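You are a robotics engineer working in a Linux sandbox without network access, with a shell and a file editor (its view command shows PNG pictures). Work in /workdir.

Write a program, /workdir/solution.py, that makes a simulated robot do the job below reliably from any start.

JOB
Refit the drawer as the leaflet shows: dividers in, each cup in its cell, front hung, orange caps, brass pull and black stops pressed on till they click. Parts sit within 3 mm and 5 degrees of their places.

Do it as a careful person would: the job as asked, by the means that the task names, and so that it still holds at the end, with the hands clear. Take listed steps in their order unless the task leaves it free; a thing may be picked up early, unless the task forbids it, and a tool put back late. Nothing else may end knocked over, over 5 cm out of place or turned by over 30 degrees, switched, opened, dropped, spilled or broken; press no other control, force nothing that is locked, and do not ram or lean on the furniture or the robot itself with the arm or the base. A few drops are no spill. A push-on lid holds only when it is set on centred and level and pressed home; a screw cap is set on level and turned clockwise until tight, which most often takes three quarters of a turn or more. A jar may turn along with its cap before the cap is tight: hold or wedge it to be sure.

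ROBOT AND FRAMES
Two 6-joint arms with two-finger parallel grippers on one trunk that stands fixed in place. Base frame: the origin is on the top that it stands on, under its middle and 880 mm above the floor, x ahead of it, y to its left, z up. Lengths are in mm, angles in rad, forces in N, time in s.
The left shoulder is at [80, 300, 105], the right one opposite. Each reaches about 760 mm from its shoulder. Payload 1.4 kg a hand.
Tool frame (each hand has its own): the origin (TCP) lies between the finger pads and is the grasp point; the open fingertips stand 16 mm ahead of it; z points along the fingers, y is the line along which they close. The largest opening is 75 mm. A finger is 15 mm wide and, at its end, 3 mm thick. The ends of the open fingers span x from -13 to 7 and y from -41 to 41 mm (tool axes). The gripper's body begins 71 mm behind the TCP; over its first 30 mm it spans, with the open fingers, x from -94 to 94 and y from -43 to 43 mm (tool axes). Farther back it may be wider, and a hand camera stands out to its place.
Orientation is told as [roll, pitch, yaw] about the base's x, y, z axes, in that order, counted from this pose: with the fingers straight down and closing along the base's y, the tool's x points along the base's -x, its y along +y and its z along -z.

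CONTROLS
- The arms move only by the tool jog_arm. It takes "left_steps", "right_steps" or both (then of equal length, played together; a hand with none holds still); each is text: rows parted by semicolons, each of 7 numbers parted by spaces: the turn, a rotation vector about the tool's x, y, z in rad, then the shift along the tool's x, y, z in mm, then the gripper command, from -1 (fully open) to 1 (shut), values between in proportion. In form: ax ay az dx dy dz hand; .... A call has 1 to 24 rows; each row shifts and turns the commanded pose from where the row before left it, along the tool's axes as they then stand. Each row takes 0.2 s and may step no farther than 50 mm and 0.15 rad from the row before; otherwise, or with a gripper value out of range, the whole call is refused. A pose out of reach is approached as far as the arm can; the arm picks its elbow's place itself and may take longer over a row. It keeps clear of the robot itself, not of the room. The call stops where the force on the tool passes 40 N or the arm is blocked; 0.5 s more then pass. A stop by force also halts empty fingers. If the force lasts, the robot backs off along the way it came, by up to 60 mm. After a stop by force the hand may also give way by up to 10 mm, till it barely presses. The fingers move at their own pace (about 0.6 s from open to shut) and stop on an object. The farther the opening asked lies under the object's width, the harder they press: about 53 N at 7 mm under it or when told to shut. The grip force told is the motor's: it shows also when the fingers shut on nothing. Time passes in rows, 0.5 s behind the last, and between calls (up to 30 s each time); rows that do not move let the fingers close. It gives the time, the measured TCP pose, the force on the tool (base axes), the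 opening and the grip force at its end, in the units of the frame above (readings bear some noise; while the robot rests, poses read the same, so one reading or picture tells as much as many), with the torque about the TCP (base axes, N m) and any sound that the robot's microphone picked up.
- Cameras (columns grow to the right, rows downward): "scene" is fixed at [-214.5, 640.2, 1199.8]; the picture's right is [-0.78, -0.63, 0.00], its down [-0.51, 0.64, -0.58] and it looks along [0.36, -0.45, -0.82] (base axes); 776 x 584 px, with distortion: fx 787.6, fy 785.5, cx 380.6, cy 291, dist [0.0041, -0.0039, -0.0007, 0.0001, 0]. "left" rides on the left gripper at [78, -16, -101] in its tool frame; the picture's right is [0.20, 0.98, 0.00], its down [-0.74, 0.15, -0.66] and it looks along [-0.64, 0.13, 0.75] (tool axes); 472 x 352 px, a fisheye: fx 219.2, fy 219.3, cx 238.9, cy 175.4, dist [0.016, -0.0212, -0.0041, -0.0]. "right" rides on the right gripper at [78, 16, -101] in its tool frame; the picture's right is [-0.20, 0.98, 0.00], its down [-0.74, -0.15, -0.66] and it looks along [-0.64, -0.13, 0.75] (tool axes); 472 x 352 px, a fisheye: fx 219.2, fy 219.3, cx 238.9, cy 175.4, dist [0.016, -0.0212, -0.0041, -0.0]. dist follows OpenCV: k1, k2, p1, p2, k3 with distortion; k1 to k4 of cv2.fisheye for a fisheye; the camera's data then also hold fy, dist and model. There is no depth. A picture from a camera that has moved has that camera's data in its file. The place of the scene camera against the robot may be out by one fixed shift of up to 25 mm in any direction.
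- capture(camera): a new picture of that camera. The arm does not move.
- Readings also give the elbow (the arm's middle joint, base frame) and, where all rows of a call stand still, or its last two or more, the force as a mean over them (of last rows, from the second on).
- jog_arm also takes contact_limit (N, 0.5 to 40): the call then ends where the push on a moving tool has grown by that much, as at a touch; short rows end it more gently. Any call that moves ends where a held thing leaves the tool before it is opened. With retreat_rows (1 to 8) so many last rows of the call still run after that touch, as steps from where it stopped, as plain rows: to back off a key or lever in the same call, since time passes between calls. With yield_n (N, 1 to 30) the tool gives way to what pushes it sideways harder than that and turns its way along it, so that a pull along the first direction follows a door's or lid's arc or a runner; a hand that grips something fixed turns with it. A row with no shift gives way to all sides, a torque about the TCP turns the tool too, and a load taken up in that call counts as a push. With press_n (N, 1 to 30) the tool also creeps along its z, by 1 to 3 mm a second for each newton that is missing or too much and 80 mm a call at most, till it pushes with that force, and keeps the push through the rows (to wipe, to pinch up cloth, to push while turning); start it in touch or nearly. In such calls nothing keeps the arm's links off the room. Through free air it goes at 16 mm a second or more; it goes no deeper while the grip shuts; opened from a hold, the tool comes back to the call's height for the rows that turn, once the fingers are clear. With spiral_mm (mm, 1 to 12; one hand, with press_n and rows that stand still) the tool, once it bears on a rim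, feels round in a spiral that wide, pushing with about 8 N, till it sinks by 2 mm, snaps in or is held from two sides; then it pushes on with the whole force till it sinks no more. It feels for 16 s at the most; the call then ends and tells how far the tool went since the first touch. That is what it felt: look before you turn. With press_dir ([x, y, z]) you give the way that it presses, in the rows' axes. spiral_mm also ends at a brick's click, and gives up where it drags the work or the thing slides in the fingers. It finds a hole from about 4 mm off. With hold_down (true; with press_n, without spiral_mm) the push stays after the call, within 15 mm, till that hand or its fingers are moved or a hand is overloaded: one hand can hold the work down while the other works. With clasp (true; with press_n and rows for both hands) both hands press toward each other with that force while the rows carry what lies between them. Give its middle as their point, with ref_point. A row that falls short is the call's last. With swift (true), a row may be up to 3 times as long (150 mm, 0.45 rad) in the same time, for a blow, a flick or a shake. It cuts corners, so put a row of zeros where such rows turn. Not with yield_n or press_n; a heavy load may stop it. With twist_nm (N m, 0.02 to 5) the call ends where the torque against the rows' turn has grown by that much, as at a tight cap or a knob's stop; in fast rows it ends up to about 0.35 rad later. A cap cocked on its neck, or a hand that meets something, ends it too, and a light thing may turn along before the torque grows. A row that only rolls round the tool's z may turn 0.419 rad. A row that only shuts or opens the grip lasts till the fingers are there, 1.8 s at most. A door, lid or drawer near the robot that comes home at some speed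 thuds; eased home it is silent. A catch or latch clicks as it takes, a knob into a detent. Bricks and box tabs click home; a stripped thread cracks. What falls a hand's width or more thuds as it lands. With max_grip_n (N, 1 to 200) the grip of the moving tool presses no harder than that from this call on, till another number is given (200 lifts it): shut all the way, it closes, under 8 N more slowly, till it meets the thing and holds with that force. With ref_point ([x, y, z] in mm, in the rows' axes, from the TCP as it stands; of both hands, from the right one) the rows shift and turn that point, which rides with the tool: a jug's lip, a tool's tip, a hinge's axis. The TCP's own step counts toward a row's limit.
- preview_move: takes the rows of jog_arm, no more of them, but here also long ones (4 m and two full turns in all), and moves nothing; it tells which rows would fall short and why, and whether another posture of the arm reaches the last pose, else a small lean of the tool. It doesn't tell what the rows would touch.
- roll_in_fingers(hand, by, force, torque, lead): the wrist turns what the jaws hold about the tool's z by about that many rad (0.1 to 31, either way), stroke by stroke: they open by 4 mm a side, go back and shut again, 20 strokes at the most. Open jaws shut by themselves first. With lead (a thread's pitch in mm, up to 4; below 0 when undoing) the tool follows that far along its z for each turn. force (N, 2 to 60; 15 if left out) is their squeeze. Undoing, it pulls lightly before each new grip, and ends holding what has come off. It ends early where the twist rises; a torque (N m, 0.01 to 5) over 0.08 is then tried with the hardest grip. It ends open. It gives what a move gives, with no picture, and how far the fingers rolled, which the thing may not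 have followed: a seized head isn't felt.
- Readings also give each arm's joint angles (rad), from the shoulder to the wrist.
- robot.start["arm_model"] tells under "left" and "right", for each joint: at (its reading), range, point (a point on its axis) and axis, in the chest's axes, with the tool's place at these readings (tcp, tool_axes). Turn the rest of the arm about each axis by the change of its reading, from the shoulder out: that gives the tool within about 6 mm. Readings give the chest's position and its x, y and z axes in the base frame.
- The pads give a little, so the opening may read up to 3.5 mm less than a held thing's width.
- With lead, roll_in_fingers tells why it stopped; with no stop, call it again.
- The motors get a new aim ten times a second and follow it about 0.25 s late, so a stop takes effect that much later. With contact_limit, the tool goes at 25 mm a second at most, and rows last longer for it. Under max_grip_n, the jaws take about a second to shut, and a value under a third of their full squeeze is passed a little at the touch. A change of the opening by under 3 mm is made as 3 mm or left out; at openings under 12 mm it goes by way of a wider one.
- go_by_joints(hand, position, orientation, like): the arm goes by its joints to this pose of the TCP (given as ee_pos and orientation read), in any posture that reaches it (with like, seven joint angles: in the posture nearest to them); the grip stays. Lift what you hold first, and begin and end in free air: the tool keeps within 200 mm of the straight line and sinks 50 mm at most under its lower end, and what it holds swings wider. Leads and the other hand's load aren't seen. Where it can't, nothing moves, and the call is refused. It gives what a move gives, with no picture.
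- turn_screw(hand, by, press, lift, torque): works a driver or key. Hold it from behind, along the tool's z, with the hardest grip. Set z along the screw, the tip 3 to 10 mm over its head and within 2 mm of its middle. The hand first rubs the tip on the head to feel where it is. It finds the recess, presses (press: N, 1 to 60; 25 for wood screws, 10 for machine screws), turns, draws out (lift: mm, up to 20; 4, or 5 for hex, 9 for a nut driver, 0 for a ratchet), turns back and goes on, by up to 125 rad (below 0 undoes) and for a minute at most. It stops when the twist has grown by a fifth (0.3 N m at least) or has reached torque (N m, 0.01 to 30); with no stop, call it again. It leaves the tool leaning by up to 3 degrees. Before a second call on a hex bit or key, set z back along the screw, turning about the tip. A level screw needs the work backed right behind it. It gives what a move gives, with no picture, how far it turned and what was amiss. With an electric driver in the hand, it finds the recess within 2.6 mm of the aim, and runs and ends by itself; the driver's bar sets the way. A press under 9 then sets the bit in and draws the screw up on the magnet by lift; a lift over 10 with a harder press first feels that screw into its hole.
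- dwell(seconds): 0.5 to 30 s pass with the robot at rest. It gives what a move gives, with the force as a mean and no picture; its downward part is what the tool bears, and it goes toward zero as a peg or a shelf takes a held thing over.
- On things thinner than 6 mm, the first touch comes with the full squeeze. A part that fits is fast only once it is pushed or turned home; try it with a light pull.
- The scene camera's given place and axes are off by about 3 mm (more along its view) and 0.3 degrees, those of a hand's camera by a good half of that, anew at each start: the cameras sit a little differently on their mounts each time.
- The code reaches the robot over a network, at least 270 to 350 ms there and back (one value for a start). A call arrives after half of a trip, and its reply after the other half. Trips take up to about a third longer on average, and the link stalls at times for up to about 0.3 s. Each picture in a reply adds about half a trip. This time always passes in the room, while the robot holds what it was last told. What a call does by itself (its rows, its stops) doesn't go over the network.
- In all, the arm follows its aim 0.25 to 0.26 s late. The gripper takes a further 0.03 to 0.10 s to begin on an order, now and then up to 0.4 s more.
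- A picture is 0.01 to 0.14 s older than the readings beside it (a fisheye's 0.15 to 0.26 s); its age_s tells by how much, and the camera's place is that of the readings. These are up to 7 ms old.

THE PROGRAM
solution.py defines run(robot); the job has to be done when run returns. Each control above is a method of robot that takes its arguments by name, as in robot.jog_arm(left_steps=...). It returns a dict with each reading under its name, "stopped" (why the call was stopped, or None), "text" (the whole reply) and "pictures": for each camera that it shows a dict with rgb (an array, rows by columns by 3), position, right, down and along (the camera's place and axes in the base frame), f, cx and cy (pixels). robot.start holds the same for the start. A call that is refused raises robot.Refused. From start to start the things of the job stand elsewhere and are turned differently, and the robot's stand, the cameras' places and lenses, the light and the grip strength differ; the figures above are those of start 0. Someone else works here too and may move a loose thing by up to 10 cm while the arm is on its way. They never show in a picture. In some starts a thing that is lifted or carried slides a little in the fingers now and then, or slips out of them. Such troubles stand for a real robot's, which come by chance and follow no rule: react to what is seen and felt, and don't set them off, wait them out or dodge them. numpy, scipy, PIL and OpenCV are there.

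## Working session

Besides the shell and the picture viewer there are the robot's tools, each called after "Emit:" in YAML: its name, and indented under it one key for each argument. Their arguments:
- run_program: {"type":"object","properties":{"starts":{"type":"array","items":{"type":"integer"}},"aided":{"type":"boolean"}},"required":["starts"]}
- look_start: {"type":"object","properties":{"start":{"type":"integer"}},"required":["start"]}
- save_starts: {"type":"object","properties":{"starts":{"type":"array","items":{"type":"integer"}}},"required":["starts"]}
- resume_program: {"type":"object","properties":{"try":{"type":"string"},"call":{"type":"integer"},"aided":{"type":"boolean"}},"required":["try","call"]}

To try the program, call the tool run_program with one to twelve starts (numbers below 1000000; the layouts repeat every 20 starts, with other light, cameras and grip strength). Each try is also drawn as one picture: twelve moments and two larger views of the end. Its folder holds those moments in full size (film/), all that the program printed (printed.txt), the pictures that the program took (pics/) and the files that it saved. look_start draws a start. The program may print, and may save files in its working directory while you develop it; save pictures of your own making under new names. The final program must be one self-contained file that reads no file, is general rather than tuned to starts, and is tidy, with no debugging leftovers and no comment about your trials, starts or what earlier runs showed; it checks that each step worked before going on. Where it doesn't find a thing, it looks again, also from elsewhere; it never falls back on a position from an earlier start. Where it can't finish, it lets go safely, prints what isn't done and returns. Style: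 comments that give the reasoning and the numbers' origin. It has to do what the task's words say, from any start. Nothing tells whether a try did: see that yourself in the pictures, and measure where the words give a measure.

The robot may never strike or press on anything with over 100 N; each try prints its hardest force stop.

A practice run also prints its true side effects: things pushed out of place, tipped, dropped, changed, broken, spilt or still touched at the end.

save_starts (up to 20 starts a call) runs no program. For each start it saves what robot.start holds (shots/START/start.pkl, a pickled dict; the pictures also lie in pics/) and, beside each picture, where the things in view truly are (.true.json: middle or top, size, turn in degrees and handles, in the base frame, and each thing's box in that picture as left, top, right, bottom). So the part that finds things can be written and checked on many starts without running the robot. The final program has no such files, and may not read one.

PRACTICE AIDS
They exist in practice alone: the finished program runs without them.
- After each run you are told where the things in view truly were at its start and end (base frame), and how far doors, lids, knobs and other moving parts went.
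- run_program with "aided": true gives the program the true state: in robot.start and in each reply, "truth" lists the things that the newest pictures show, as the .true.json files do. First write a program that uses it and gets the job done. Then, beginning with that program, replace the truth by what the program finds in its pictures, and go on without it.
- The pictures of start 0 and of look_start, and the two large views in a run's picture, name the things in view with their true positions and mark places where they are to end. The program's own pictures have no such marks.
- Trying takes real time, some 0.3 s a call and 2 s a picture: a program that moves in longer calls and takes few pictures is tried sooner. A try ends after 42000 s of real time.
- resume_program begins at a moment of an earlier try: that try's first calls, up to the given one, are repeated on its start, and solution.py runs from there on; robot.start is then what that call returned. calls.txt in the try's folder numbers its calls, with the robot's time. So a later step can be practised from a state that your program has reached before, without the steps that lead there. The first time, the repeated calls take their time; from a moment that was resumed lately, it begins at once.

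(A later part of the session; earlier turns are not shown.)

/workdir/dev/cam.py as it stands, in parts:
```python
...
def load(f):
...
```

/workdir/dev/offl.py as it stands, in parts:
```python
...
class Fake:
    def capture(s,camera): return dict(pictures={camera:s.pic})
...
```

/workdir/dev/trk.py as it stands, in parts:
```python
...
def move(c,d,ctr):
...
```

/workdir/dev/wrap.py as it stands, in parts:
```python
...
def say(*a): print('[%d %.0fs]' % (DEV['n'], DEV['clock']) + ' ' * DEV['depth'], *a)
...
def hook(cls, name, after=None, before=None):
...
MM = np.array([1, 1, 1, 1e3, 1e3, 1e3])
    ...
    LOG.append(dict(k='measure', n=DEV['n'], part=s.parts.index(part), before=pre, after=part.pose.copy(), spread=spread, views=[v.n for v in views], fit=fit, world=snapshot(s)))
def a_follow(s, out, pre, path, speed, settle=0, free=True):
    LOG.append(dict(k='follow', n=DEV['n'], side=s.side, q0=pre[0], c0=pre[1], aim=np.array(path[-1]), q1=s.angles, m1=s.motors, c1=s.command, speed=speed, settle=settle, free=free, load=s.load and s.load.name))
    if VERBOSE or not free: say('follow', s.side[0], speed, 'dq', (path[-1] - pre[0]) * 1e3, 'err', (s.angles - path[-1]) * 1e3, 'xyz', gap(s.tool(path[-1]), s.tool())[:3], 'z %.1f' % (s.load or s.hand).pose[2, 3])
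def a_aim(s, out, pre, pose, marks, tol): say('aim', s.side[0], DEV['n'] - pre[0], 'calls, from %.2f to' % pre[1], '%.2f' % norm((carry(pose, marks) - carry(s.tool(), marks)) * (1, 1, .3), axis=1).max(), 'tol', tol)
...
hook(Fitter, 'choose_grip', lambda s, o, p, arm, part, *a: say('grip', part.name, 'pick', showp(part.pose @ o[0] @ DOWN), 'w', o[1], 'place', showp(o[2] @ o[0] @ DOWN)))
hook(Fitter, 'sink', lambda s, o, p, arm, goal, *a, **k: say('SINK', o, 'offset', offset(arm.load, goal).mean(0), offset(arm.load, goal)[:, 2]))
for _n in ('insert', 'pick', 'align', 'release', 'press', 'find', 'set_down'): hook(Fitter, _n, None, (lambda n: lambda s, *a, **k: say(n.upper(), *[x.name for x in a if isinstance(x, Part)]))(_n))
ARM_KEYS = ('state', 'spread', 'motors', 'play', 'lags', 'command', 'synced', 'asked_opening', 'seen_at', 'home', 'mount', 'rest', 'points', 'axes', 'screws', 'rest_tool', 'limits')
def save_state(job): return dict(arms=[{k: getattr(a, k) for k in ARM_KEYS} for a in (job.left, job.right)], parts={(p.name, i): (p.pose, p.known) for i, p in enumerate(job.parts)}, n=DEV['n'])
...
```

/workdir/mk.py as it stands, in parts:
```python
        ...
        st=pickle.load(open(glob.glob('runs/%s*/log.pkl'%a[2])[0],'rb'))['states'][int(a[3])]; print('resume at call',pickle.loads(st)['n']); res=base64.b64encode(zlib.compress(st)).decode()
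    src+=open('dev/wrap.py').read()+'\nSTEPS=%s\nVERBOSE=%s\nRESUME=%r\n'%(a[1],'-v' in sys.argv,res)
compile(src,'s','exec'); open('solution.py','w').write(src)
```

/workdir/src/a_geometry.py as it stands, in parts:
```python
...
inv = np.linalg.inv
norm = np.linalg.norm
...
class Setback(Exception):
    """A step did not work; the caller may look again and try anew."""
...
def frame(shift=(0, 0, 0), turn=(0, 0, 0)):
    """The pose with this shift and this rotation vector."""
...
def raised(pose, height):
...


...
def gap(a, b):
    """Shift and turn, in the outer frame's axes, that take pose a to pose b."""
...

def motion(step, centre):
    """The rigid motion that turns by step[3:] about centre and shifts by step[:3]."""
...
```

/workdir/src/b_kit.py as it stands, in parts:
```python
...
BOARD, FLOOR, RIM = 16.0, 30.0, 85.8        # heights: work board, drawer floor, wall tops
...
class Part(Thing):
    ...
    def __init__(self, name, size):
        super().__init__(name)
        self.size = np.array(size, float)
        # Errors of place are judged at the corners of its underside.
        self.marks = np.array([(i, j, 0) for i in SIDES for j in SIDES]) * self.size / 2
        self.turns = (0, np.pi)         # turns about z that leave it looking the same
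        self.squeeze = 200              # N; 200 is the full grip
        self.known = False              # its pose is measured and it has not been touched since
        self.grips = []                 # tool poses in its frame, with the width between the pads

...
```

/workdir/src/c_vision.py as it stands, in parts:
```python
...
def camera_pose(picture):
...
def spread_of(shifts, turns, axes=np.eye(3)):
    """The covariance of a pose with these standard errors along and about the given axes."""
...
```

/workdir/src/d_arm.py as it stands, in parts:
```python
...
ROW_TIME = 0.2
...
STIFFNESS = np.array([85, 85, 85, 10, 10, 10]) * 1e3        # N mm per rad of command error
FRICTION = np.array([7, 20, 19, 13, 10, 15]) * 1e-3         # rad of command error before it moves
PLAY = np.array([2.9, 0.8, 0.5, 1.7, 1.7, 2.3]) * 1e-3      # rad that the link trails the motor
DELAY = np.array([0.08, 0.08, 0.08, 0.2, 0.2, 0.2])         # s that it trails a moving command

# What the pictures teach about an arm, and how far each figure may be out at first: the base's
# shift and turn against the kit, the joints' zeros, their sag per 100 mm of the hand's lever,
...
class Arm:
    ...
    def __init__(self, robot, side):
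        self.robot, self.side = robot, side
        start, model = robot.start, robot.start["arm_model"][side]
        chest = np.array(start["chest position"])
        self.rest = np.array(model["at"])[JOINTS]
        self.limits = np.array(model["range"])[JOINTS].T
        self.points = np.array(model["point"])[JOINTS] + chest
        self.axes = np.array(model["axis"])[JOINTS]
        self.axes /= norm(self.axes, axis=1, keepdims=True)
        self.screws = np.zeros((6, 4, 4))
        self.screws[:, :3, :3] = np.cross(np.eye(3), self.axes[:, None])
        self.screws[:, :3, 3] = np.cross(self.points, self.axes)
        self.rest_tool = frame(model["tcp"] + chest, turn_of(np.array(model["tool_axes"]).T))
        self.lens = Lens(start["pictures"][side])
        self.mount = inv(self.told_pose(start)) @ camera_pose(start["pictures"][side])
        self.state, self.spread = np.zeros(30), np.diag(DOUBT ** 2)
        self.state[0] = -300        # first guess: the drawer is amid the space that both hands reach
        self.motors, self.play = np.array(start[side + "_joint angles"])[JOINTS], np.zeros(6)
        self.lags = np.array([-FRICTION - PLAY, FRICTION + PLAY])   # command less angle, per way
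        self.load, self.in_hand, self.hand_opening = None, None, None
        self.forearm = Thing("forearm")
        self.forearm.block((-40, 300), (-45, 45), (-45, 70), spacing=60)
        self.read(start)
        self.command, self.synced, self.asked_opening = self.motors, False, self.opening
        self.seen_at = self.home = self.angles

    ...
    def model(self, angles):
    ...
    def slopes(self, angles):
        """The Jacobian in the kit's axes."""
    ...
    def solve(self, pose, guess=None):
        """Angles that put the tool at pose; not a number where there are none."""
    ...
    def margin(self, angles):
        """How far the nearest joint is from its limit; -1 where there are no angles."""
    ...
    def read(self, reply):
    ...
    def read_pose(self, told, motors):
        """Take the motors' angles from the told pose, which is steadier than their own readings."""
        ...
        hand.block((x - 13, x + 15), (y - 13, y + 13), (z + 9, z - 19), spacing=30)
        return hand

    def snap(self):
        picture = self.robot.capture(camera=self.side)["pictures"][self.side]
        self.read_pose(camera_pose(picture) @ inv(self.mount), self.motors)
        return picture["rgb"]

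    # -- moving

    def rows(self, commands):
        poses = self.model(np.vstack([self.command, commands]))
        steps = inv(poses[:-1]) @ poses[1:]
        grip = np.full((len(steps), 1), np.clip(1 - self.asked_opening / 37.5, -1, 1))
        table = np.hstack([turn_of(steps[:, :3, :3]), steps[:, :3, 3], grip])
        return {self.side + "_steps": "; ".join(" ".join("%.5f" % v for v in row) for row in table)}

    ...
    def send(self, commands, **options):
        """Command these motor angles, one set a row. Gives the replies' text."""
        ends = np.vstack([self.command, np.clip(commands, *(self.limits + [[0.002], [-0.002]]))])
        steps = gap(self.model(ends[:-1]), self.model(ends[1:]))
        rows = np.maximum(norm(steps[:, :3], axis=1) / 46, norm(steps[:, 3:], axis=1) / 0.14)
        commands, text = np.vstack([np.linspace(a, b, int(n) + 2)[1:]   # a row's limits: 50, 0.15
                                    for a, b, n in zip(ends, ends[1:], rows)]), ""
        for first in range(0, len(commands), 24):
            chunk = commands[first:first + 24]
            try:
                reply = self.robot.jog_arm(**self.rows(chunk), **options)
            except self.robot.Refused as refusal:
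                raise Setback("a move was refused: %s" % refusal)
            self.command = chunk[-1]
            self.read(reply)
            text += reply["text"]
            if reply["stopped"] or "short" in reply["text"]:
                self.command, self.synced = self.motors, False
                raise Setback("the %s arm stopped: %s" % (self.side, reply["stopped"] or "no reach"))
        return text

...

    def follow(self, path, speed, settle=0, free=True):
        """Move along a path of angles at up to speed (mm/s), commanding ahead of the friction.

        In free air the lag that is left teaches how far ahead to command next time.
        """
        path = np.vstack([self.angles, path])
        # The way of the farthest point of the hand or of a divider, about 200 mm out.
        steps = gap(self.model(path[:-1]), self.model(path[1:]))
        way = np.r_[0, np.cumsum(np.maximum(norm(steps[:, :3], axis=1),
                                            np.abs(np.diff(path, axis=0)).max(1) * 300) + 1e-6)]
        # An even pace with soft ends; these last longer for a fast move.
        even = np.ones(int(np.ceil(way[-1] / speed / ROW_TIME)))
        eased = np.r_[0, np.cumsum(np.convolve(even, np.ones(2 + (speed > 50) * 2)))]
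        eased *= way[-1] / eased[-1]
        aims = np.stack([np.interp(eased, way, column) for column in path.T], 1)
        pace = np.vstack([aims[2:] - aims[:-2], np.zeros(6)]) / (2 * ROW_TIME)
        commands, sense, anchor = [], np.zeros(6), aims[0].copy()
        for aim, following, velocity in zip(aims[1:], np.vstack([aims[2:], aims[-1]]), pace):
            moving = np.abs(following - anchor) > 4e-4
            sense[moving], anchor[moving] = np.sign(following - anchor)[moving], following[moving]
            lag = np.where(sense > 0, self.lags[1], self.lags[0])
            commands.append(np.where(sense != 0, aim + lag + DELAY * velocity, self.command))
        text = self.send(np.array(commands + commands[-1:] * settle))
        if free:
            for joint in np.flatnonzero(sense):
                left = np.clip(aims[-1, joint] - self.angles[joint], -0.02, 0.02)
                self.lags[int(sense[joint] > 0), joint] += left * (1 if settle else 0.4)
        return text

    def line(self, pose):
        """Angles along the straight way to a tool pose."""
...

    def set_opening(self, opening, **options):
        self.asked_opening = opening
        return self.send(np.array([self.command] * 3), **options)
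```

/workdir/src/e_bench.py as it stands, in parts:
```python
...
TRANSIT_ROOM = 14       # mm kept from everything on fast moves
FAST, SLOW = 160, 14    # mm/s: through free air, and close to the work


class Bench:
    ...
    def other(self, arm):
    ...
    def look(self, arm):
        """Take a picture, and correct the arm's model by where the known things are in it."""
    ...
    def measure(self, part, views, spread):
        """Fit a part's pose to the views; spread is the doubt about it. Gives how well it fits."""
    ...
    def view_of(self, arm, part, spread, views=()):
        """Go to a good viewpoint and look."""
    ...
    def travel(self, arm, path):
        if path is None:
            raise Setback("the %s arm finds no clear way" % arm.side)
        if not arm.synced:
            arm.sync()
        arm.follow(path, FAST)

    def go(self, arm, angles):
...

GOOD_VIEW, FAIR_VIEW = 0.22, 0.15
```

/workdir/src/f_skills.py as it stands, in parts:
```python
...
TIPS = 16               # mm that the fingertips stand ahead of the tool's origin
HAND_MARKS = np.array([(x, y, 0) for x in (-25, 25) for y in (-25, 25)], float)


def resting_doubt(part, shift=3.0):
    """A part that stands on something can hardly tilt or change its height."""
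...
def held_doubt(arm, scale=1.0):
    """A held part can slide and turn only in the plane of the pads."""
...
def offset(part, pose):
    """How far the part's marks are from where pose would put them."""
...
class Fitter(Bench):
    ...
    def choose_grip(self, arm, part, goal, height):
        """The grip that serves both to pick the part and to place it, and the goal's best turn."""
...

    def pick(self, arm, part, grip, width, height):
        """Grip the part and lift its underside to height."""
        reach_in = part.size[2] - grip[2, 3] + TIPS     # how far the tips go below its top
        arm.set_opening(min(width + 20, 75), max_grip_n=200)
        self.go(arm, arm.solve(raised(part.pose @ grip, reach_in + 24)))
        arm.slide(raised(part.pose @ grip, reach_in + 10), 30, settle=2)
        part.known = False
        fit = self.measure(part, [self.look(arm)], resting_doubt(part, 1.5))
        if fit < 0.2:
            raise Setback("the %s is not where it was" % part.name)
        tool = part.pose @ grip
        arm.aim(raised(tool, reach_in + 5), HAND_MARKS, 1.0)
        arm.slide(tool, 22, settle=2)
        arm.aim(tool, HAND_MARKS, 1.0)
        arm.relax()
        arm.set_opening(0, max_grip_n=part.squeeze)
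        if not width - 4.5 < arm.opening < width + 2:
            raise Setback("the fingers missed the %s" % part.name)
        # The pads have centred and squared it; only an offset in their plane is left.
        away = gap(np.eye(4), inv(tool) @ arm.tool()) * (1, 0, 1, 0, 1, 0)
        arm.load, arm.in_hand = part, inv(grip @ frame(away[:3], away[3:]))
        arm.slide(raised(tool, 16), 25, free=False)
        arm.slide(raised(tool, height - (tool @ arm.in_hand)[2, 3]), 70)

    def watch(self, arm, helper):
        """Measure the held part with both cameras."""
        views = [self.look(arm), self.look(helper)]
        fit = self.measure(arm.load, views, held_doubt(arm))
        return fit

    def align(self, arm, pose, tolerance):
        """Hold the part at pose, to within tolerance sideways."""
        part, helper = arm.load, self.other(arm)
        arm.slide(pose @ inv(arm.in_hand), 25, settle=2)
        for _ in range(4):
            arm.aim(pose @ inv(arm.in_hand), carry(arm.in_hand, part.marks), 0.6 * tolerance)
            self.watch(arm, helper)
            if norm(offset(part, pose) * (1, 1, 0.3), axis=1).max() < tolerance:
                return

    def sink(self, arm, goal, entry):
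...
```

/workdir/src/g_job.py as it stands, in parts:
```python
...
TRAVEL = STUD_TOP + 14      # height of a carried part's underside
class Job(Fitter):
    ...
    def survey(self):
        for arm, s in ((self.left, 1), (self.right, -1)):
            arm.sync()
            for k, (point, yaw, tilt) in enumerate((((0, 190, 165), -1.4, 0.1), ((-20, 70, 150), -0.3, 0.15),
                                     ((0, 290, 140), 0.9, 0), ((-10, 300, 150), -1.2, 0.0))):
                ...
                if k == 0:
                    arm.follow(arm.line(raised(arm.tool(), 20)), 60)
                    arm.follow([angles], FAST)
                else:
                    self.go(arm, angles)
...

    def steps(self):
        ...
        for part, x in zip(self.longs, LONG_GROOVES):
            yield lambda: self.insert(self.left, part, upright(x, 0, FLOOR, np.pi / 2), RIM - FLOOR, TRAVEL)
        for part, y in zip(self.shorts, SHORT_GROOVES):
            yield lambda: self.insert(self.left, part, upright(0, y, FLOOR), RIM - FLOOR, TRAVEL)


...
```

```bash
cd /workdir && python3 - <<'E'
import re
p='src/d_arm.py'; s=open(p).read()
s=s.replace('''FRICTION = np.array([7, 20, 19, 13, 10, 15]) * 1e-3         # rad of command error before it moves
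''','''FRICTION = np.array([6, 17, 15, 12, 11, 10]) * 1e-3         # rad of command error before it moves
''')
s=s.replace('''DELAY = np.array([0.08, 0.08, 0.08, 0.2, 0.2, 0.2])         # s that it trails a moving command
''','''DELAY = np.array([0.08, 0.08, 0.08, 0.2, 0.2, 0.2])         # s that it trails a moving command
RUN_UP = np.array([14, 0, 0, 0, -24, 24]) * 1e-3            # rad, for joints that a descent leaves still
''')
s=s.replace('''        self.lags = np.array([-FRICTION - PLAY, FRICTION + PLAY])   # command less angle, per way
''','''        # Per joint, how far the command must lead: a part for either way, and one that changes
        # sign with the way. Their spread is in units of one move's scatter.
        self.leads = np.stack([np.zeros(6), FRICTION + PLAY], 1)
        self.lead_spread = np.tile(np.diag([2.0, 0.7]), (6, 1, 1))
        self.tie, self.ties, self.settled = self.mount, 0, False
''')
a=s.index('    def snap(self):'); b=s.index('    # -- moving')
s=s[:a]+'''    def snap(self):
        """A picture. Its camera's place is the newest reading, by way of their mean tie at rest."""
        picture = self.robot.capture(camera=self.side)["pictures"][self.side]
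        camera = camera_pose(picture)
        if self.settled:
            self.ties += 1
            step = gap(self.tie, inv(self.model(self.motors)) @ camera) / self.ties
            self.tie = motion(step, self.tie[:3, 3]) @ self.tie
        self.read_pose(camera @ inv(self.tie), self.motors)
        self.settled = False
        return picture["rgb"]

'''+s[b:]
a=s.index('    def follow(self'); b=s.index('    def set_opening')
s=s[:a]+'''    def bearing(self, angles, force):
        """The command's lead that makes the soft joints push with force (N, kit's axes)."""
        return (np.swapaxes(self.slopes(angles)[..., :3, :], -1, -2) @ force[..., None])[..., 0] / STIFFNESS

    def follow(self, path, speed, settle=3, push=0.0, free=True):
        """Move along a path of angles, commanding ahead of friction and weight.

        speed (mm/s) and push (N, downward) hold for the whole path or for each of its points.
        The error left by a move through free air teaches how far ahead to command next time.
        """
        path = np.vstack([self.angles, path])
        # The way of the farthest point of the hand or of a divider, about 200 mm out.
        steps = gap(self.model(path[:-1]), self.model(path[1:]))
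        ways = np.maximum(norm(steps[:, :3], axis=1), np.abs(np.diff(path, axis=0)).max(1) * 250)
        times = np.r_[0, np.cumsum(ways / speed + 1e-6)]
        # An even pace with soft ends; these last longer for a fast move.
        even = np.ones(int(np.ceil(times[-1] / ROW_TIME)))
        eased = np.r_[0, np.cumsum(np.convolve(even, np.ones(2 + 2 * (np.min(speed) > 50))))]
        eased *= times[-1] / eased[-1]
        aims = np.stack([np.interp(eased, times, column) for column in path.T], 1)
        pushes = np.interp(eased, times[1:], np.broadcast_to(push, len(ways))) - self.weight()
        pace = np.vstack([aims[2:] - aims[:-2], np.zeros(6)]) / (2 * ROW_TIME)
        senses, sense, anchor, turned = [], np.zeros(6), aims[0].copy(), aims[0].copy()
        for aim in np.vstack([aims[2:], aims[-1]]):
            moving = (np.abs(aim - anchor) > 2e-3) | ((aim - anchor) * sense > 0)
            turned = np.where(moving & (np.sign(aim - anchor) != sense), anchor, turned)
            sense, anchor = np.where(moving, np.sign(aim - anchor), sense), np.where(moving, aim, anchor)
            senses.append(sense)
        commands = (aims[1:] + self.leads[:, 0] + np.array(senses) * self.leads[:, 1] + DELAY * pace
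                    + self.bearing(aims[1:], pushes[1:, None] * (0, 0, -1)))
        text = self.send(np.vstack([commands] + [commands[-1]] * settle))
        # The readings miss a turn back within the call, which takes up the play anew.
        sense = np.where(np.abs(aims[-1] - turned) > 8e-3, sense, 0)
        self.play = np.where(sense != 0, sense * PLAY, self.play)
        self.read_pose(self.model(self.motors), self.motors)
        self.lead_spread[:, 0, 0] += (norm(path[-1] - path[0]) / 0.8) ** 2 + 0.06
        self.settled = settle >= 3
        if free and self.settled:
            basis = np.stack([np.abs(sense), sense], 1)
            pull = (self.lead_spread @ basis[..., None])[..., 0]
            gain = pull / ((pull * basis).sum(1, keepdims=True) + 1)
            self.leads += gain * np.clip(aims[-1] - self.angles, -0.025, 0.025)[:, None]
            self.lead_spread -= gain[:, :, None] * pull[:, None]
        return text

    def weight(self):
        return self.load.weight if self.load else 0.0

    def reach(self, poses):
        """The angles, near the present ones, for these tool poses."""
        path = self.solve(np.array(poses), self.angles)
        if self.margin(path).min() < 0:
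            raise Setback("the %s arm cannot reach" % self.side)
        return path

    def slide(self, pose, speed, **options):
        """Go straight to a tool pose."""
        here = self.tool()
        step = gap(here, pose)
        shares = np.linspace(0, 1, int(norm(step[:3]) / 8) + 2)[1:, None]
        poses = frame(here[:3, 3] + shares * step[:3], shares * step[3:]) @ frame(-here[:3, 3]) @ here
        return self.follow(self.reach(poses), speed, **options)

    def approach(self, pose, onward=0.0, speed=9, free=True):
        """Come down on a tool pose, and go on down by onward at speed.

        Small corrections are lost in the friction. So each joint takes a run-up, always from
        the same side, and trails its command as it did the time before.
        """
        heights = np.r_[8, np.linspace(0, -onward, int(np.ceil(onward / 8)) + 1)]
        path = self.reach([raised(pose, height) for height in heights])
        path[0] += RUN_UP
        return self.follow(path, np.r_[30, 16, [speed] * (len(path) - 2)], free=free)

    def relax(self):
        """Put each command in the middle of its joint's friction, so that nothing presses."""
        slack = self.angles + self.leads[:, 0] + self.bearing(self.angles, np.array([0, 0, self.weight()]))
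        count = int(np.abs(slack - self.command).max() / 0.04) + 1
        return self.send(np.linspace(self.command, slack, count + 1)[1:])

'''+s[b:]
s=s.replace('''            self.command = chunk[-1]
            self.read(reply)''','''            self.command, self.settled = chunk[-1], False
            self.read(reply)''')
open(p,'w').write(s)

p='src/b_kit.py'; s=open(p).read()
s=s.replace('''        self.squeeze = 200              # N; 200 is the full grip
''','''        self.squeeze = 200              # N; 200 is the full grip
        self.weight = 0.3               # N
''')
open(p,'w').write(s)

p='src/e_bench.py'; s=open(p).read()
s=s.replace('''

GOOD_VIEW, FAIR_VIEW = 0.22, 0.15''','')
s=s.replace('''FAST, SLOW = 160, 14    # mm/s: through free air, and close to the work
''','''FAST, SLOW = 160, 16    # mm/s: through free air, and close to the work
GOOD_VIEW, FAIR_VIEW = 0.33, 0.26   # shares of the edges found; a wrong pose gets up to about 0.2
''')
s=s.replace('''        arm.follow(path, FAST)''','''        arm.follow(path, FAST, settle=1)''')
open(p,'w').write(s+'\n' if not s.endswith('\n') else s)

p='src/f_skills.py'; s=open(p).read()
a=s.index('    def pick(self')
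s=s[:a]+'''    def pick(self, arm, part, grip, width, height):
        """Grip the part and lift its underside to height."""
        above = part.size[2] - grip[2, 3] + TIPS + 6    # from here the tips clear its top by 6 mm
        arm.set_opening(min(width + 20, 75), max_grip_n=200)
        self.go(arm, arm.solve(raised(part.pose @ grip, above + 14)))
        arm.approach(raised(part.pose @ grip, above))
        part.known = False
        fit = self.measure(part, [self.look(arm)], resting_doubt(part, 1.5))
        if fit < 0.2:
            raise Setback("the %s is not where it was" % part.name)
        tool = part.pose @ grip
        arm.approach(raised(tool, above), above, speed=24)
        arm.relax()
        arm.set_opening(0, max_grip_n=part.squeeze)
        if not width - 4.5 < arm.opening < width + 2:
            raise Setback("the fingers missed the %s" % part.name)
        # The pads have centred and squared it; only an offset in their plane is left.
        away = gap(np.eye(4), inv(tool) @ arm.tool()) * (1, 0, 1, 0, 1, 0)
        arm.load, arm.in_hand = part, inv(grip @ frame(away[:3], away[3:]))
        tool, lift = arm.tool(), height - part.pose[2, 3]
        heights = np.linspace(0, lift, int(lift / 8) + 2)[1:]
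        arm.follow(arm.reach([raised(tool, h) for h in heights]), np.where(heights < 18, 25, 70))

    def watch(self, arm, helper):
        """Measure the held part with both cameras."""
        views = [self.look(arm), self.look(helper)]
        fit = self.measure(arm.load, views, held_doubt(arm))
        return fit

    def align(self, arm, pose):
        """Hold the part at pose, and learn from there how it lies in the hand."""
        for _ in range(3):
            arm.approach(pose @ inv(arm.in_hand))
            self.watch(arm, self.other(arm))
            if norm(offset(arm.load, pose), axis=1).max() < 2.5:
                return

    def feel(self, arm, pose, radius):
        """Press lightly and stir the held part round pose, first toward its lower side.

        Its friction on the rim keeps it some 4 mm behind the command.
        """
        part = arm.load
        downhill = np.arctan2(part.pose[1, 2], part.pose[0, 2])
        shares = np.linspace(0, 1, 25)
        radii = np.r_[radius * 0.8, radius * (0.5 + shares / 2), 0]
        turns = downhill + np.r_[0, shares * 4 * np.pi, 0]
        poses = frame(np.stack([radii * np.cos(turns), radii * np.sin(turns), 0 * radii], 1)) @ pose
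        arm.follow(arm.reach(poses @ inv(arm.in_hand)), 16, push=2.0, free=False)

    def lower(self, arm, goal, gates):
        """Lower the held part through its gates, the heights at which it may catch on a rim.

        Gives False where it is held up. Being 5 mm behind the command means about 2 N.
        """
        part = arm.load

        def height():
            return offset(part, goal)[:, 2].max()

        for gate, depth in zip(gates, np.minimum(gates, 5)):
            if gate == gates[0]:
                arm.approach(raised(goal, gate + 4) @ inv(arm.in_hand), 4 + depth, free=False)
            else:
                arm.slide(raised(goal, gate - depth) @ inv(arm.in_hand), SLOW, free=False)
            if height() > gate - depth / 2:
                self.feel(arm, raised(goal, gate - 2), 7)
                if height() > gate - depth / 2:
                    return False
        arm.slide(goal @ inv(arm.in_hand), SLOW, push=2.0, free=False)
        return height() < 2.5

    def release(self, arm, width, height):
        """Let go without pressing, and lift the fingertips to height."""
        arm.load = None
        arm.relax()
        arm.set_opening(min(width + 9, 75), max_grip_n=200)
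        tool = arm.tool()
        heights = np.linspace(0, max(height + TIPS - tool[2, 3], 26), 9)[1:]
        arm.follow(arm.reach([raised(tool, h) for h in heights]), np.where(heights < 25, 30, 70))

    def insert(self, arm, part, goal, gates, height):
        """Take a part to its goal. It travels at height."""
        helper = self.other(arm)
        grip, width, goal = self.choose_grip(arm, part, goal, height)
        self.go(helper, helper.home)
        self.pick(arm, part, grip, width, height)
        self.go(arm, arm.solve(raised(goal, height - goal[2, 3]) @ inv(arm.in_hand)))
        view = self.look(arm)
        self.measure(part, [view], held_doubt(arm))
        helper.set_opening(0)
        self.view_of(helper, part, held_doubt(arm), [view])
        for _ in range(4):
            self.align(arm, raised(goal, gates[0] + 6))
            if self.lower(arm, goal, gates):
                break
            arm.slide(raised(goal, gates[0] + 8) @ inv(arm.in_hand), 25, free=False)
        else:
            raise Setback("the %s does not go in" % part.name)
        self.release(arm, width, height)
        self.measure(part, [self.look(arm), self.look(helper)], spread_of([1.5] * 3, [0.01] * 3))
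        part.known = True
'''
s=s.replace('HAND_MARKS = np.array([(x, y, 0) for x in (-25, 25) for y in (-25, 25)], float)\n','')
open(p,'w').write(s)

p='src/g_job.py'; s=open(p).read()
s=s.replace("arm.follow(arm.line(raised(arm.tool(), 20)), 60)","arm.slide(raised(arm.tool(), 20), 60)")
s=s.replace("np.pi / 2), RIM - FLOOR, TRAVEL)","np.pi / 2), (RIM - FLOOR, 30), TRAVEL)").replace("FLOOR), RIM - FLOOR, TRAVEL)","FLOOR), (RIM - FLOOR, 36, 18), TRAVEL)")
open(p,'w').write(s)

p='dev/wrap.py'; s=open(p).read()
s=s.replace("def a_follow(s, out, pre, path, speed, settle=0, free=True):","def a_follow(s, out, pre, path, speed, settle=3, push=0, free=True):")
s=s.replace("say('follow', s.side[0], speed, 'dq', (path[-1] - pre[0]) * 1e3, 'err', (s.angles - path[-1]) * 1e3, 'xyz', gap(s.tool(path[-1]), s.tool())[:3], 'z %.1f' % (s.load or s.hand).pose[2, 3])","say('follow', s.side[0], 'push %g' % np.max(push), 'err', np.round((s.angles - path[-1]) * 1e3).astype(int), 'xyz', np.round(gap(s.tool(path[-1]), s.tool()) * MM, 1), 'z %.1f' % (s.load or s.hand).pose[2, 3])")
s=re.sub(r"def a_aim.*\n","",s); s=re.sub(r"hook\(Arm, 'aim'.*\n","",s)
s=s.replace("hook(Fitter, 'sink',","hook(Fitter, 'lower',").replace("'release', 'press',","'release', 'feel', 'press',").replace("'play', 'lags',","'play', 'leads', 'lead_spread', 'tie', 'ties',")
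open(p,'w').write(s)
E
python3 mk.py dev 'range(7)' -v
```

```text
(no output)
```

Emit:
run_program:
  starts: [3,4]

```text
start 3: the program ran to its end; ended at 472 s after 240 calls; force stops 0; side effects: dr divider0 is still touched; picture: runs/014_start3/film.png
truly, at the start (base frame, mm): long divider middle [330.0, 408.0, 34.0], turned 0.0 degrees; long divider middle [330.0, 371.0, 34.0], turned 0.0 degrees; short divider middle [285.0, 334.0, 34.0], turned 0.0 degrees; short divider middle [285.0, 297.0, 34.0], turned 0.0 degrees; short divider middle [285.0, 260.0, 34.0], turned 0.0 degrees; short divider middle [285.0, 223.0, 34.0], turned 0.0 degrees; sage drawer front panel middle [340.0, -393.0, 62.0], turned 0.0 degrees; red insert cup middle [315.0, -309.0, 42.0], turned -90.0 degrees; blue insert cup middle [315.0, -227.0, 42.0], turned -90.0 degrees; yellow insert cup middle [407.0, -244.0, 42.0], turned -90.0 degrees; white insert cup middle [407.0, -326.0, 42.0], turned -90.0 degrees; brass edge pull middle [183.0, -292.0, 30.0], turned -90.0 degrees; locking cap middle [250.0, -213.0, 24.0], turned -90.0 degrees; rubber stop middle [257.0, -299.0, 23.0], turned -136.0 degrees; locking cap middle [250.0, -259.0, 24.0], turned -90.0 degrees; rubber stop middle [193.0, -213.0, 23.0], turned -90.0 degrees
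truly, at the end (base frame, mm): long divider middle [263.0, 0.0, 48.0], turned -90.0 degrees; long divider middle [331.0, 0.0, 48.0], turned -90.0 degrees; short divider middle [297.0, 90.0, 80.0], turned 0.0 degrees; short divider middle [297.0, 30.0, 48.0], turned 0.0 degrees; short divider middle [297.0, -30.0, 48.0], turned 0.0 degrees; short divider middle [297.0, -90.0, 48.0], turned 0.0 degrees; sage drawer front panel middle [340.0, -393.0, 62.0], turned 0.0 degrees; red insert cup middle [311.0, -351.0, 42.0], turned -90.0 degrees; blue insert cup middle [315.0, -227.0, 42.0], turned -90.0 degrees; yellow insert cup middle [407.0, -244.0, 42.0], turned -90.0 degrees; white insert cup middle [407.0, -326.0, 42.0], turned -90.0 degrees; brass edge pull middle [183.0, -292.0, 30.0], turned -90.0 degrees; locking cap middle [250.0, -213.0, 24.0], turned -90.0 degrees; rubber stop middle [257.0, -299.0, 23.0], turned -136.0 degrees; locking cap middle [250.0, -259.0, 24.0], turned -90.0 degrees; rubber stop middle [193.0, -213.0, 23.0], turned -90.0 degrees

[234 459s]   measure short divider 2 fit 0.49 moved [-0.57 -0.01 -1.02 -0.37 22.28  2.21] at [295.9  88.8  91.5] [-0.3  1.1 -0.1]
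[235 463s]   follow l push 0 err [ 0 -7 -1  1 -5 -3] xyz [-0.5 -0.4  2.6 -7.8 -2.8 -4. ] z 94.4
[236 463s]   look l [0.56] 1 innov [-0.07 -0.19 -0.04 -0.1  -0.5   0.19]
[237 463s]   look r [0.56] 1 innov [-0.2   0.05 -0.25 -0.87  0.99  0.55]
[237 463s]   measure short divider 2 fit 0.48 moved [ 0.02  0.01 -0.25 -1.79 -1.2   0.61] at [296.6  89.2  94.2] [-0.5 -0.3 -0.2]
[238 468s]   follow l push 0 err [ 1 -3 -1  2  2  0] xyz [-0.2  0.3  0.9  1.  -2.5 -0.8] z 81.7
[239 471s]   follow l push 0 err [ 0 -1  2 -1  1 -1] xyz [-0.1  0.4 -0.2  1.3 -0.5 -0.9] z 60.8
[240 472s]      <jog_arm> None left hand out of reach, approached as far as the arm can: row 1 (row 1: the arm would meet the other arm; short by 4.0 mm and 0.017 rad)
Traceback (most recent call last):
  File "solution.py", line 1240, in run
    states[i] = pickle.dumps(save_state(job)); say('=== STEP', i, 'real %.0f' % (time.time() - t0)); step()
                                                                                                     ~~~~^^
  File "solution.py", line 1159, in <lambda>
    yield lambda: self.insert(self.left, part, upright(0, y, FLOOR), (RIM - FLOOR, 36, 18), TRAVEL)
                  ~~~~~~~~~~~^^^^^^^^^^^^^^^^^^^^^^^^^^^^^^^^^^^^^^^^^^^^^^^^^^^^^^^^^^^^^^^^^^^^^^
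  File "solution.py", line 1198, in g
    try: out = f(self, *a, **k)
               ~^^^^^^^^^^^^^^^
  File "solution.py", line 1110, in insert
    if self.lower(arm, goal, gates):
       ~~~~~~~~~~^^^^^^^^^^^^^^^^^^
  File "solution.py", line 1198, in g
    try: out = f(self, *a, **k)
               ~^^^^^^^^^^^^^^^
  File "solution.py", line 1080, in lower
    arm.slide(raised(goal, gate - depth) @ inv(arm.in_hand), SLOW, free=False)
    ~~~~~~~~~^^^^^^^^^^^^^^^^^^^^^^^^^^^^^^^^^^^^^^^^^^^^^^^^^^^^^^^^^^^^^^^^^
  File "solution.py", line 774, in slide
    return self.follow(self.reach(poses), speed, **options)
           ~~~~~~~~~~~^^^^^^^^^^^^^^^^^^^^^^^^^^^^^^^^^^^^^
  File "solution.py", line 1198, in g
    try: out = f(self, *a, **k)
               ~^^^^^^^^^^^^^^^
  File "solution.py", line 743, in follow
    text = self.send(np.vstack([commands] + [commands[-1]] * settle))
  File "solution.py", line 697, in send
    raise Setback("the %s arm stopped: %s" % (self.side, reply["stopped"] or "no reach"))
<run_path>.Setback: the left arm stopped: no reach

[240 472s] END real 629

start 4: the program ran to its end; ended at 402 s after 198 calls; force stops 0; side effects: dr divider2 is still touched; picture: runs/014_start4/film.png
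truly, at the start (base frame, mm): long divider middle [330.0, 408.0, 34.0], turned 0.0 degrees; long divider middle [330.0, 371.0, 34.0], turned 0.0 degrees; short divider middle [285.0, 334.0, 34.0], turned 0.0 degrees; short divider middle [285.0, 297.0, 34.0], turned 0.0 degrees; short divider middle [285.0, 260.0, 34.0], turned 0.0 degrees; short divider middle [285.0, 223.0, 34.0], turned 0.0 degrees; sage drawer front panel middle [340.0, -393.0, 62.0], turned 0.0 degrees; red insert cup middle [315.0, -309.0, 42.0], turned -90.0 degrees; blue insert cup middle [315.0, -227.0, 42.0], turned -90.0 degrees; yellow insert cup middle [407.0, -244.0, 42.0], turned -90.0 degrees; white insert cup middle [395.0, -315.0, 42.0], turned -99.0 degrees; brass edge pull middle [183.0, -292.0, 30.0], turned -90.0 degrees; locking cap middle [250.0, -213.0, 24.0], turned -90.0 degrees; rubber stop middle [250.0, -306.0, 23.0], turned -90.0 degrees; locking cap middle [250.0, -259.0, 24.0], turned -90.0 degrees; rubber stop middle [193.0, -213.0, 23.0], turned -90.0 degrees
truly, at the end (base frame, mm): long divider middle [263.0, 0.0, 48.0], turned -90.0 degrees; long divider middle [331.0, 0.0, 48.0], turned -90.0 degrees; short divider middle [285.0, 334.0, 34.0], turned 0.0 degrees; short divider middle [285.0, 297.0, 34.0], turned 0.0 degrees; short divider middle [298.0, -30.0, 76.0], turned 0.0 degrees; short divider middle [297.0, -90.0, 48.0], turned 0.0 degrees; sage drawer front panel middle [340.0, -393.0, 62.0], turned 0.0 degrees; red insert cup middle [315.0, -309.0, 42.0], turned -90.0 degrees; blue insert cup middle [315.0, -227.0, 42.0], turned -90.0 degrees; yellow insert cup middle [407.0, -244.0, 42.0], turned -90.0 degrees; white insert cup middle [395.0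, -315.0, 42.0], turned -99.0 degrees; brass edge pull middle [183.0, -292.0, 30.0], turned -90.0 degrees; locking cap middle [250.0, -213.0, 24.0], turned -90.0 degrees; rubber stop middle [250.0, -306.0, 23.0], turned -90.0 degrees; locking cap middle [250.0, -259.0, 24.0], turned -90.0 degrees; rubber stop middle [193.0, -213.0, 23.0], turned -90.0 degrees
 ]
[192 387s]   measure short divider 2 fit 0.61 moved [ 0.07  0.1  -0.32  0.37  1.14 -0.12] at [297.5 -29.1  94. ] [-0.1 -0.4 -0. ]
[193 392s]   follow l push 0 err [-3 -7 -2  2 -3 -2] xyz [ 0.3  0.6  3.2 -6.4 -1.6 -0.1] z 95.0
[194 392s]   look l [0.55] 1 innov [-0.07  0.29 -0.52 -1.32 -0.69 -0.91]
[195 392s]   look r [0.55] 1 innov [-0.02 -0.04 -0.24  0.22  2.01  1.16]
[195 392s]   measure short divider 2 fit 0.60 moved [ 0.07 -0.09  0.05  0.55 -0.25 -0.4 ] at [297.3 -29.6  94.6] [-0.4 -0.1 -0.1]
[196 397s]   follow l push 0 err [-4 -7  9 -7 -5 -6] xyz [ 0.5  1.   0.5 -5.4  0.7 -3. ] z 81.3
[197 400s]   follow l push 0 err [-3 -8  3 -2 -2 -6] xyz [ 0.6  1.1  2.2 -4.2 -1.9 -3.3] z 63.2
[198 401s]      <jog_arm> None left hand out of reach, approached as far as the arm can: row 4 (row 4: the arm would meet the other arm; short by 3.0 mm and 0.0 rad)
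Traceback (most recent call last):
  File "solution.py", line 1240, in run
    states[i] = pickle.dumps(save_state(job)); say('=== STEP', i, 'real %.0f' % (time.time() - t0)); step()
                                                                                                     ~~~~^^
  File "solution.py", line 1159, in <lambda>
    yield lambda: self.insert(self.left, part, upright(0, y, FLOOR), (RIM - FLOOR, 36, 18), TRAVEL)
                  ~~~~~~~~~~~^^^^^^^^^^^^^^^^^^^^^^^^^^^^^^^^^^^^^^^^^^^^^^^^^^^^^^^^^^^^^^^^^^^^^^
  File "solution.py", line 1198, in g
    try: out = f(self, *a, **k)
               ~^^^^^^^^^^^^^^^
  File "solution.py", line 1110, in insert
    if self.lower(arm, goal, gates):
       ~~~~~~~~~~^^^^^^^^^^^^^^^^^^
  File "solution.py", line 1198, in g
    try: out = f(self, *a, **k)
               ~^^^^^^^^^^^^^^^
  File "solution.py", line 1080, in lower
    arm.slide(raised(goal, gate - depth) @ inv(arm.in_hand), SLOW, free=False)
    ~~~~~~~~~^^^^^^^^^^^^^^^^^^^^^^^^^^^^^^^^^^^^^^^^^^^^^^^^^^^^^^^^^^^^^^^^^
  File "solution.py", line 774, in slide
    return self.follow(self.reach(poses), speed, **options)
           ~~~~~~~~~~~^^^^^^^^^^^^^^^^^^^^^^^^^^^^^^^^^^^^^
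  File "solution.py", line 1198, in g
    try: out = f(self, *a, **k)
               ~^^^^^^^^^^^^^^^
  File "solution.py", line 743, in follow
    text = self.send(np.vstack([commands] + [commands[-1]] * settle))
  File "solution.py", line 697, in send
    raise Setback("the %s arm stopped: %s" % (self.side, reply["stopped"] or "no reach"))
<run_path>.Setback: the left arm stopped: no reach

[198 401s] END real 535
```

```bash
cd /workdir; cut -c1-170 runs/014_start3/printed.txt | sed -n 28,150p
```

```text
[24 46s] look r [0.44] 1 innov [-8.66  5.76  2.26  9.87 -2.38 -2.57]
[25 46s] route r to [ 287. -300.  150.] [-0.  -0.  68.8] ok
[26 52s] follow r push 0 err [ 3  0 -1  5  5 -5] xyz [-0.7 -0.5  0.4 -5.7  3.9  7.1] z 150.4
[27 52s] look r [0.4] 1 innov [ 0.21  0.09 -0.2   1.81  8.01 -0.03]
[27 52s] === STEP 1 real 38
[27 52s] INSERT long divider
[28 52s]  grip long divider pick [330.5 372.2  43. ] [ -0.  -14.9  -0.1] w 6 place [331.   0.  57.] [  0. -15. -90.]
[29 52s]  route r to [ 294.3 -298.1  166.5] [-0.  -6.4  0. ] ok
[30 56s]  follow r push 0 err [ 2  8 -2  4  2  4] xyz [-0.2  0.2 -1.1 -1.1 10.6 -2.3] z 165.5
[30 56s]  PICK long divider
[31 58s]   opening l 26 -> 26.3
[32 58s]   route l to [330.5 372.2  88. ] [ -0.  -14.9  -0.1] ok
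[33 63s]   follow l push 0 err [ 1  2  3  1 -2  4] xyz [-0.9 -1.  -1.2 -4.5  4.6  2.4] z 86.8
[34 66s]   follow l push 0 err [ 0  1  2  1  0 -2] xyz [-0.7 -0.  -0.6 -0.3  3.1 -1.7] z 73.4
[35 66s]   look l [0.56] 1 innov [-0.52  0.7  -0.17  4.57 -3.3   0.18]
[35 66s]   measure long divider 1 fit 0.52 moved [-0.49  0.04 -0.19 -1.1   1.07  0.16] at [329.9 372.2  15.8] [-0.1  0.1 -0.1]
[36 70s]   follow l push 0 err [ 1 -2  1  0  1 -3] xyz [-0.3  0.   0.2  1.8 -0.2 -3.5] z 43.0
[38 73s]   opening l 0 -> 5.3
[39 77s]   follow l push 0 err [ 0 -3 -8  7  0  0] xyz [ 0.1  0.   2.7  1.  -4.  -0. ] z 115.7
[40 77s]  route l to [331.   -0.  140.2] [ -0.  -15.1 -90. ] ok
[42 85s]  follow l push 0 err [-2  1  3  0  2  8] xyz [ 0.1  1.2 -1.4  4.4  3.6 10.2] z 111.6
[43 85s]  look l [0.57] 1 innov [-1.08  1.    0.1   4.49 -0.65  4.91]
[43 85s]  measure long divider 1 fit 0.54 moved [  0.68  -1.15   0.56 -19.56  -1.39   0.11] at [331.4   1.6 111.7] [ -0.2  -0.7 -89.1]
[44 87s]  opening r 0 -> 0.0
[45 87s]  route r to [ 285.4 -234.7  121.4] [-0.  -4.7 30.3] ok
[46 90s]  follow r push 0 err [ 1 -3  3 -2  3  1] xyz [-0.4 -0.3 -0.1 -2.3 -2.3 -0.4] z 121.3
[47 90s]  look r [0.45] 1 innov [ 1.56  1.59  0.75 -5.05  1.22  2.05]
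[47 90s]  ALIGN
[48 94s]   follow l push 0 err [-1 -2 10 -4 -1  0] xyz [-0.7  0.8 -1.6  1.3  2.9  0.5] z 90.2
[49 94s]   look l [0.57] 1 innov [ 0.21 -0.65 -0.31 -2.21 -3.54 -1.6 ]
[50 94s]   look r [0.45] 1 innov [ 0.    0.22 -0.07 -0.56  1.49  1.41]
[50 94s]   measure long divider 2 fit 0.56 moved [ 0.12  0.67  0.28 14.43 -1.82  3.01] at [330.7   0.7  90.5] [  0.1   0.8 -89.9]
[51 98s]   follow l push 0 err [ 2  5  3 -5  2  1] xyz [ 0.  -0.8 -2.7  3.4  1.1 -0.9] z 89.1
[52 98s]   look l [0.58] 1 innov [-0.05  0.08 -0.14 -0.02 -1.45  0.72]
[53 98s]   look r [0.44] 1 innov [-0.1   0.03  0.1  -0.16  0.97  1.2 ]
[53 98s]   measure long divider 2 fit 0.55 moved [-0.03  0.13  0.04  1.49 -1.53  1.17] at [331.2  -0.4  89.1] [  0.1   0.3 -89.9]
[54 102s]   follow l push 0 err [ 0  3 -1  1  2 -1] xyz [ 0.2  0.2 -1.1  3.9  1.1 -0.2] z 90.7
[55 102s]   look l [0.58] 1 innov [ 0.02  0.03  0.1  -0.35 -1.63  0.6 ]
[56 102s]   look r [0.45] 1 innov [-0.28  0.15 -0.18  0.08 -0.08  1.46]
[56 102s]   measure long divider 2 fit 0.53 moved [ 0.03  0.01 -0.   -0.04 -0.73 -0.13] at [331.4   0.3  90.9] [  0.    0.2 -90. ]
[57 107s]   follow l push 0 err [-1  4  0 -1  0  1] xyz [ 0.2  0.1 -1.5  2.6  2.4  1.2] z 79.3
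[58 111s]   follow l push 0 err [-1  1  0  2  0  0] xyz [-0.1  0.8 -0.5  2.6  2.4  1.2] z 54.5
[59 114s]   follow l push 2 err [-2  7 -8  6 -1 -1] xyz [ 0.8  0.  -0.5  2.9  3.6  1.1] z 29.5
[59 114s]  SINK True offset [ 0.7   0.09 -0.5 ] [-0.04 -0.06 -0.94 -0.96]
[59 114s]  RELEASE
[61 116s]   opening l 15 -> 15.3
[62 120s]   follow l push 0 err [ 2 -4  5  1  0  2] xyz [-1.6  0.6  0.4  1.3  1.6 -0. ] z 129.4
[63 120s]  look l [0.53] 1 innov [-0.25  0.48  0.15  1.38  1.37  2.11]
[64 120s]  look r [0.45] 1 innov [-0.66 -0.11 -0.01 -0.5   1.54  1.  ]
[64 120s]  measure long divider 2 fit 0.49 moved [-0.56 -0.44 -0.48 -4.48 -6.7   2.42] at [331.1  -0.3  29. ] [  0.2  -0.1 -89.8]
[64 120s] === STEP 2 real 120
[64 120s] INSERT long divider
[65 120s]  grip long divider pick [330.7 409.2  42.9] [  0.1 -10.   -0.3] w 6 place [263.   0.  57.] [  0. -10. -90.]
[66 120s]  route r to [ 296.6 -297.1  167.5] [-0.2 -6.2  0.1] ok
[67 124s]  follow r push 0 err [6 2 5 2 9 4] xyz [-1.5 -0.1 -1.5 -8.9  9.5  0.9] z 166.0
[67 124s]  PICK long divider
[68 126s]   opening l 26 -> 26.3
[69 126s]   route l to [330.7 409.2  87.9] [  0.1 -10.   -0.3] ok
[70 131s]   follow l push 0 err [ -1   7 -11   9   2   4] xyz [ 0.7  0.6  1.  -0.5  4.4  5.2] z 89.0
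[71 134s]   follow l push 0 err [ -5  11 -12   6  -5  -4] xyz [ 1.4  1.5 -0.1 -5.2  3.3  0.1] z 73.9
[72 134s]   look l [0.56] 1 innov [-0.42 -0.13  0.43  3.85 -1.63 -5.07]
[72 134s]   measure long divider 1 fit 0.49 moved [-0.85  0.34 -0.3  -0.75 -0.06  0.95] at [329.8 409.6  15.6] [ 0.   0.  -0.2]
[73 139s]   follow l push 0 err [ 1  3  1 -2  6 -2] xyz [-0.4  0.7 -1.2  4.5  4.5 -1.7] z 41.5
[75 142s]   opening l 0 -> 5.3
[76 145s]   follow l push 0 err [ 0  4  1 -1  0  0] xyz [ 0.2  0.1 -1.4 -1.5  3.7 -0. ] z 111.6
[77 145s]  route l to [263.    0.4 138.6] [  0.   -9.8 -90. ] ok
[79 153s]  follow l push 0 err [ 0 -7 15 -6  2  9] xyz [-1.1  1.9 -1.3  2.8  1.3  9. ] z 111.7
[80 153s]  look l [0.51] 1 innov [ 0.52  0.27 -0.35  1.02  0.85  7.25]
[80 153s]  measure long divider 1 fit 0.59 moved [ 0.62 -0.78 -0.33 -8.07  0.33  0.8 ] at [263.5   1.6 110.9] [ -0.1  -0.2 -89. ]
[81 155s]  opening r 0 -> 0.0
[82 155s]  route r to [ 400.5 -103.6  165.8] [  0.  -37.1  84.3] ok
[83 161s]  follow r push 0 err [ 5 -8 16 -5  6  1] xyz [-2.9 -0.2 -1.9 -5.9  1.7  1.6] z 163.9
[84 161s]  look r [0.46] 1 innov [-3.58 -4.59 -3.45  1.59 19.26 -6.89]
[84 161s]  ALIGN
[85 164s]   follow l push 0 err [ 3 -1  5 -2 -1  5] xyz [-1.8 -0.1 -1.1  1.8  3.3  1.7] z 90.7
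[86 164s]   look l [0.53] 1 innov [ 0.3  -0.75 -0.31 -4.09 -3.41 -2.41]
[87 164s]   look r [0.48] 1 innov [ 0.21  0.18 -0.05  2.01 -2.11  0.01]
[87 164s]   measure long divider 2 fit 0.51 moved [-0.18  0.44  0.74 11.57  0.37 -0.26] at [261.3  -0.7  91.6] [ -0.1   0.6 -90. ]
[88 168s]   follow l push 0 err [ 1  2 -3  3 -2 -3] xyz [-0.5 -0.4 -0.   0.6  2.2 -4.7] z 91.8
[89 168s]   look l [0.54] 1 innov [-0.04 -0.03 -0.44 -0.54  0.31 -0.68]
[90 168s]   look r [0.47] 1 innov [ 0.41  0.34  0.08  1.39 -1.55  1.08]
[90 168s]   measure long divider 2 fit 0.51 moved [-0.09  0.25 -0.14  1.57  0.58  0.69] at [262.3  -0.2  91.4] [ -0.2   0.1 -90.3]
[91 173s]   follow l push 0 err [ 1  0  4 -2  2  2] xyz [-0.3  0.3 -0.9  2.  -0.6  1. ] z 79.9
[92 177s]   follow l push 0 err [ 0 -5  1 -1  0  1] xyz [-0.1  0.   1.3 -3.5 -2.5  0.7] z 56.3
[93 180s]   follow l push 2 err [-1 -4  9 -7  0  0] xyz [-0.4  0.9 -0.9 -1.4 -0.4  0.6] z 29.1
[93 180s]  SINK True offset [-0.35  0.84 -0.86] [-1.07 -1.07 -0.65 -0.64]
[93 180s]  RELEASE
[95 183s]   opening l 15 -> 15.3
[96 186s]   follow l push 0 err [ 1 -1  0  0  0  2] xyz [-0.3 -0.2  0.4 -0.9 -0.6  1.4] z 129.4
[97 186s]  look l [0.45] 1 innov [-0.14  0.4   0.6   0.77 -0.21  0.8 ]
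[98 186s]  look r [0.49] 1 innov [ 0.83  1.08  0.67  3.01 -5.25  3.29]
[98 186s]  measure long divider 2 fit 0.55 moved [-0.19  0.49 -0.05  5.83  1.72  0.18] at [262.5   1.3  29.1] [ -0.1   0.3 -90. ]
[98 186s] === STEP 3 real 192
[98 186s] INSERT short divider
[99 186s]  grip short divider pick [285.1 223.5  42.9] [ -0.2 -25.    0.4] w 6 place [297. -90.  57.] [  0. -25.   0.]
[100 186s]  route r to [ 294.3 -298.2  162.6] [-0.2 -5.8 -0.2] ok
[101 193s]  follow r push 0 err [ 4 -6  6 -1  6  8] xyz [-1.3  0.2 -0.3 -5.  -0.7 -4.5] z 162.3
[101 193s]  PICK short divider
[102 194s]   opening l 26 -> 26.3
[103 194s]   route l to [285.1 223.5  87.9] [ -0.2 -25.    0.4] ok
[104 201s]   follow l push 0 err [  0 -14  -3   5   3  10] xyz [  0.1  -0.    3.8  -6.3 -12.4   9.6] z 91.7
[105 204s]   follow l push 0 err [-1  3 -1  4 -4  1] xyz [-0.7 -0.  -0.5 -1.1  6.7  0.6] z 73.4
[106 204s]   look l [0.5] 1 innov [ 0.11  0.05 -0.29  3.9   0.14 -2.14]
[106 204s]   measure short divider 1 fit 0.54 moved [ 0.28 -0.23  0.02  0.48  0.44 -7.09] at [285.4 223.2  15.9] [-0.1  0.  -0.1]
[107 208s]   follow l push 0 err [-1  2  1 -1  2  1] xyz [-0.2  0.6 -0.7  2.3  1.4  2.7] z 42.2
[109 211s]   opening l 0 -> 5.2
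[110 215s]   follow l push 0 err [ 1  3  5 -8  0  1] xyz [ 0.9 -0.5 -1.8 -0.2 -0.2  0.8] z 111.2
[111 215s]  route l to [297.2 -90.  139.2] [  0. -25.  -0.] ok
[112 219s]  follow l push 0 err [  4 -12   0   1   2  10] xyz [ -1.7  -0.7   5.  -12.4  -6.7   5. ] z 118.0
[113 219s]  look l [0.53] 1 innov [ 2.29  1.42 -0.12  4.55  2.92  2.12]
[113 219s]  measure short divider 1 fit 0.60 moved [  1.04   0.23   0.74  -6.47 -10.47  -2.23] at [297.7 -88.7 118.8] [-0.8 -0.8  0.3]
[114 221s]  opening r 0 -> 0.0
[115 221s]  route r to [ 358.1 -242.   118.6] [  0.  -32.8  55.1] ok
[116 226s]  follow r push 0 err [ 3 -4  3  1  3  0] xyz [-1.2  0.3 -0.1 -3.1  0.4  1.6] z 118.6
[117 226s]  look r [0.48] 1 innov [-0.67  1.37  0.03  1.41  2.52  0.66]
[117 226s]  ALIGN
[118 230s]   follow l push 0 err [ 2 -1  0  0 -3  1] xyz [-1.4 -0.8  0.3 -2.5  2.4 -1.7] z 92.1
[119 230s]   look l [0.52] 1 innov [ 0.48 -0.67 -0.18  0.41  1.5  -2.75]
[120 230s]   look r [0.49] 1 innov [-0.24  0.28 -0.06  0.31  1.1   0.47]
[120 230s]   measure short divider 2 fit 0.45 moved [-0.7   0.03 -1.88 -3.9  13.33  1.81] at [295.2 -91.6  90.1] [-0.3  0.9 -0.1]
[121 234s]   follow l push 0 err [  2  -5  16 -11   9  -1] xyz [ 0.4  0.9 -1.8  4.7 -7.3 -0.5] z 90.0
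[122 234s]   look l [0.54] 1 innov [ 0.42 -0.67  0.68 -1.71  0.23 -1.45]
[123 234s]   look r [0.5] 1 innov [-0.17  0.16 -0.14  0.16  0.72  0.21]
```

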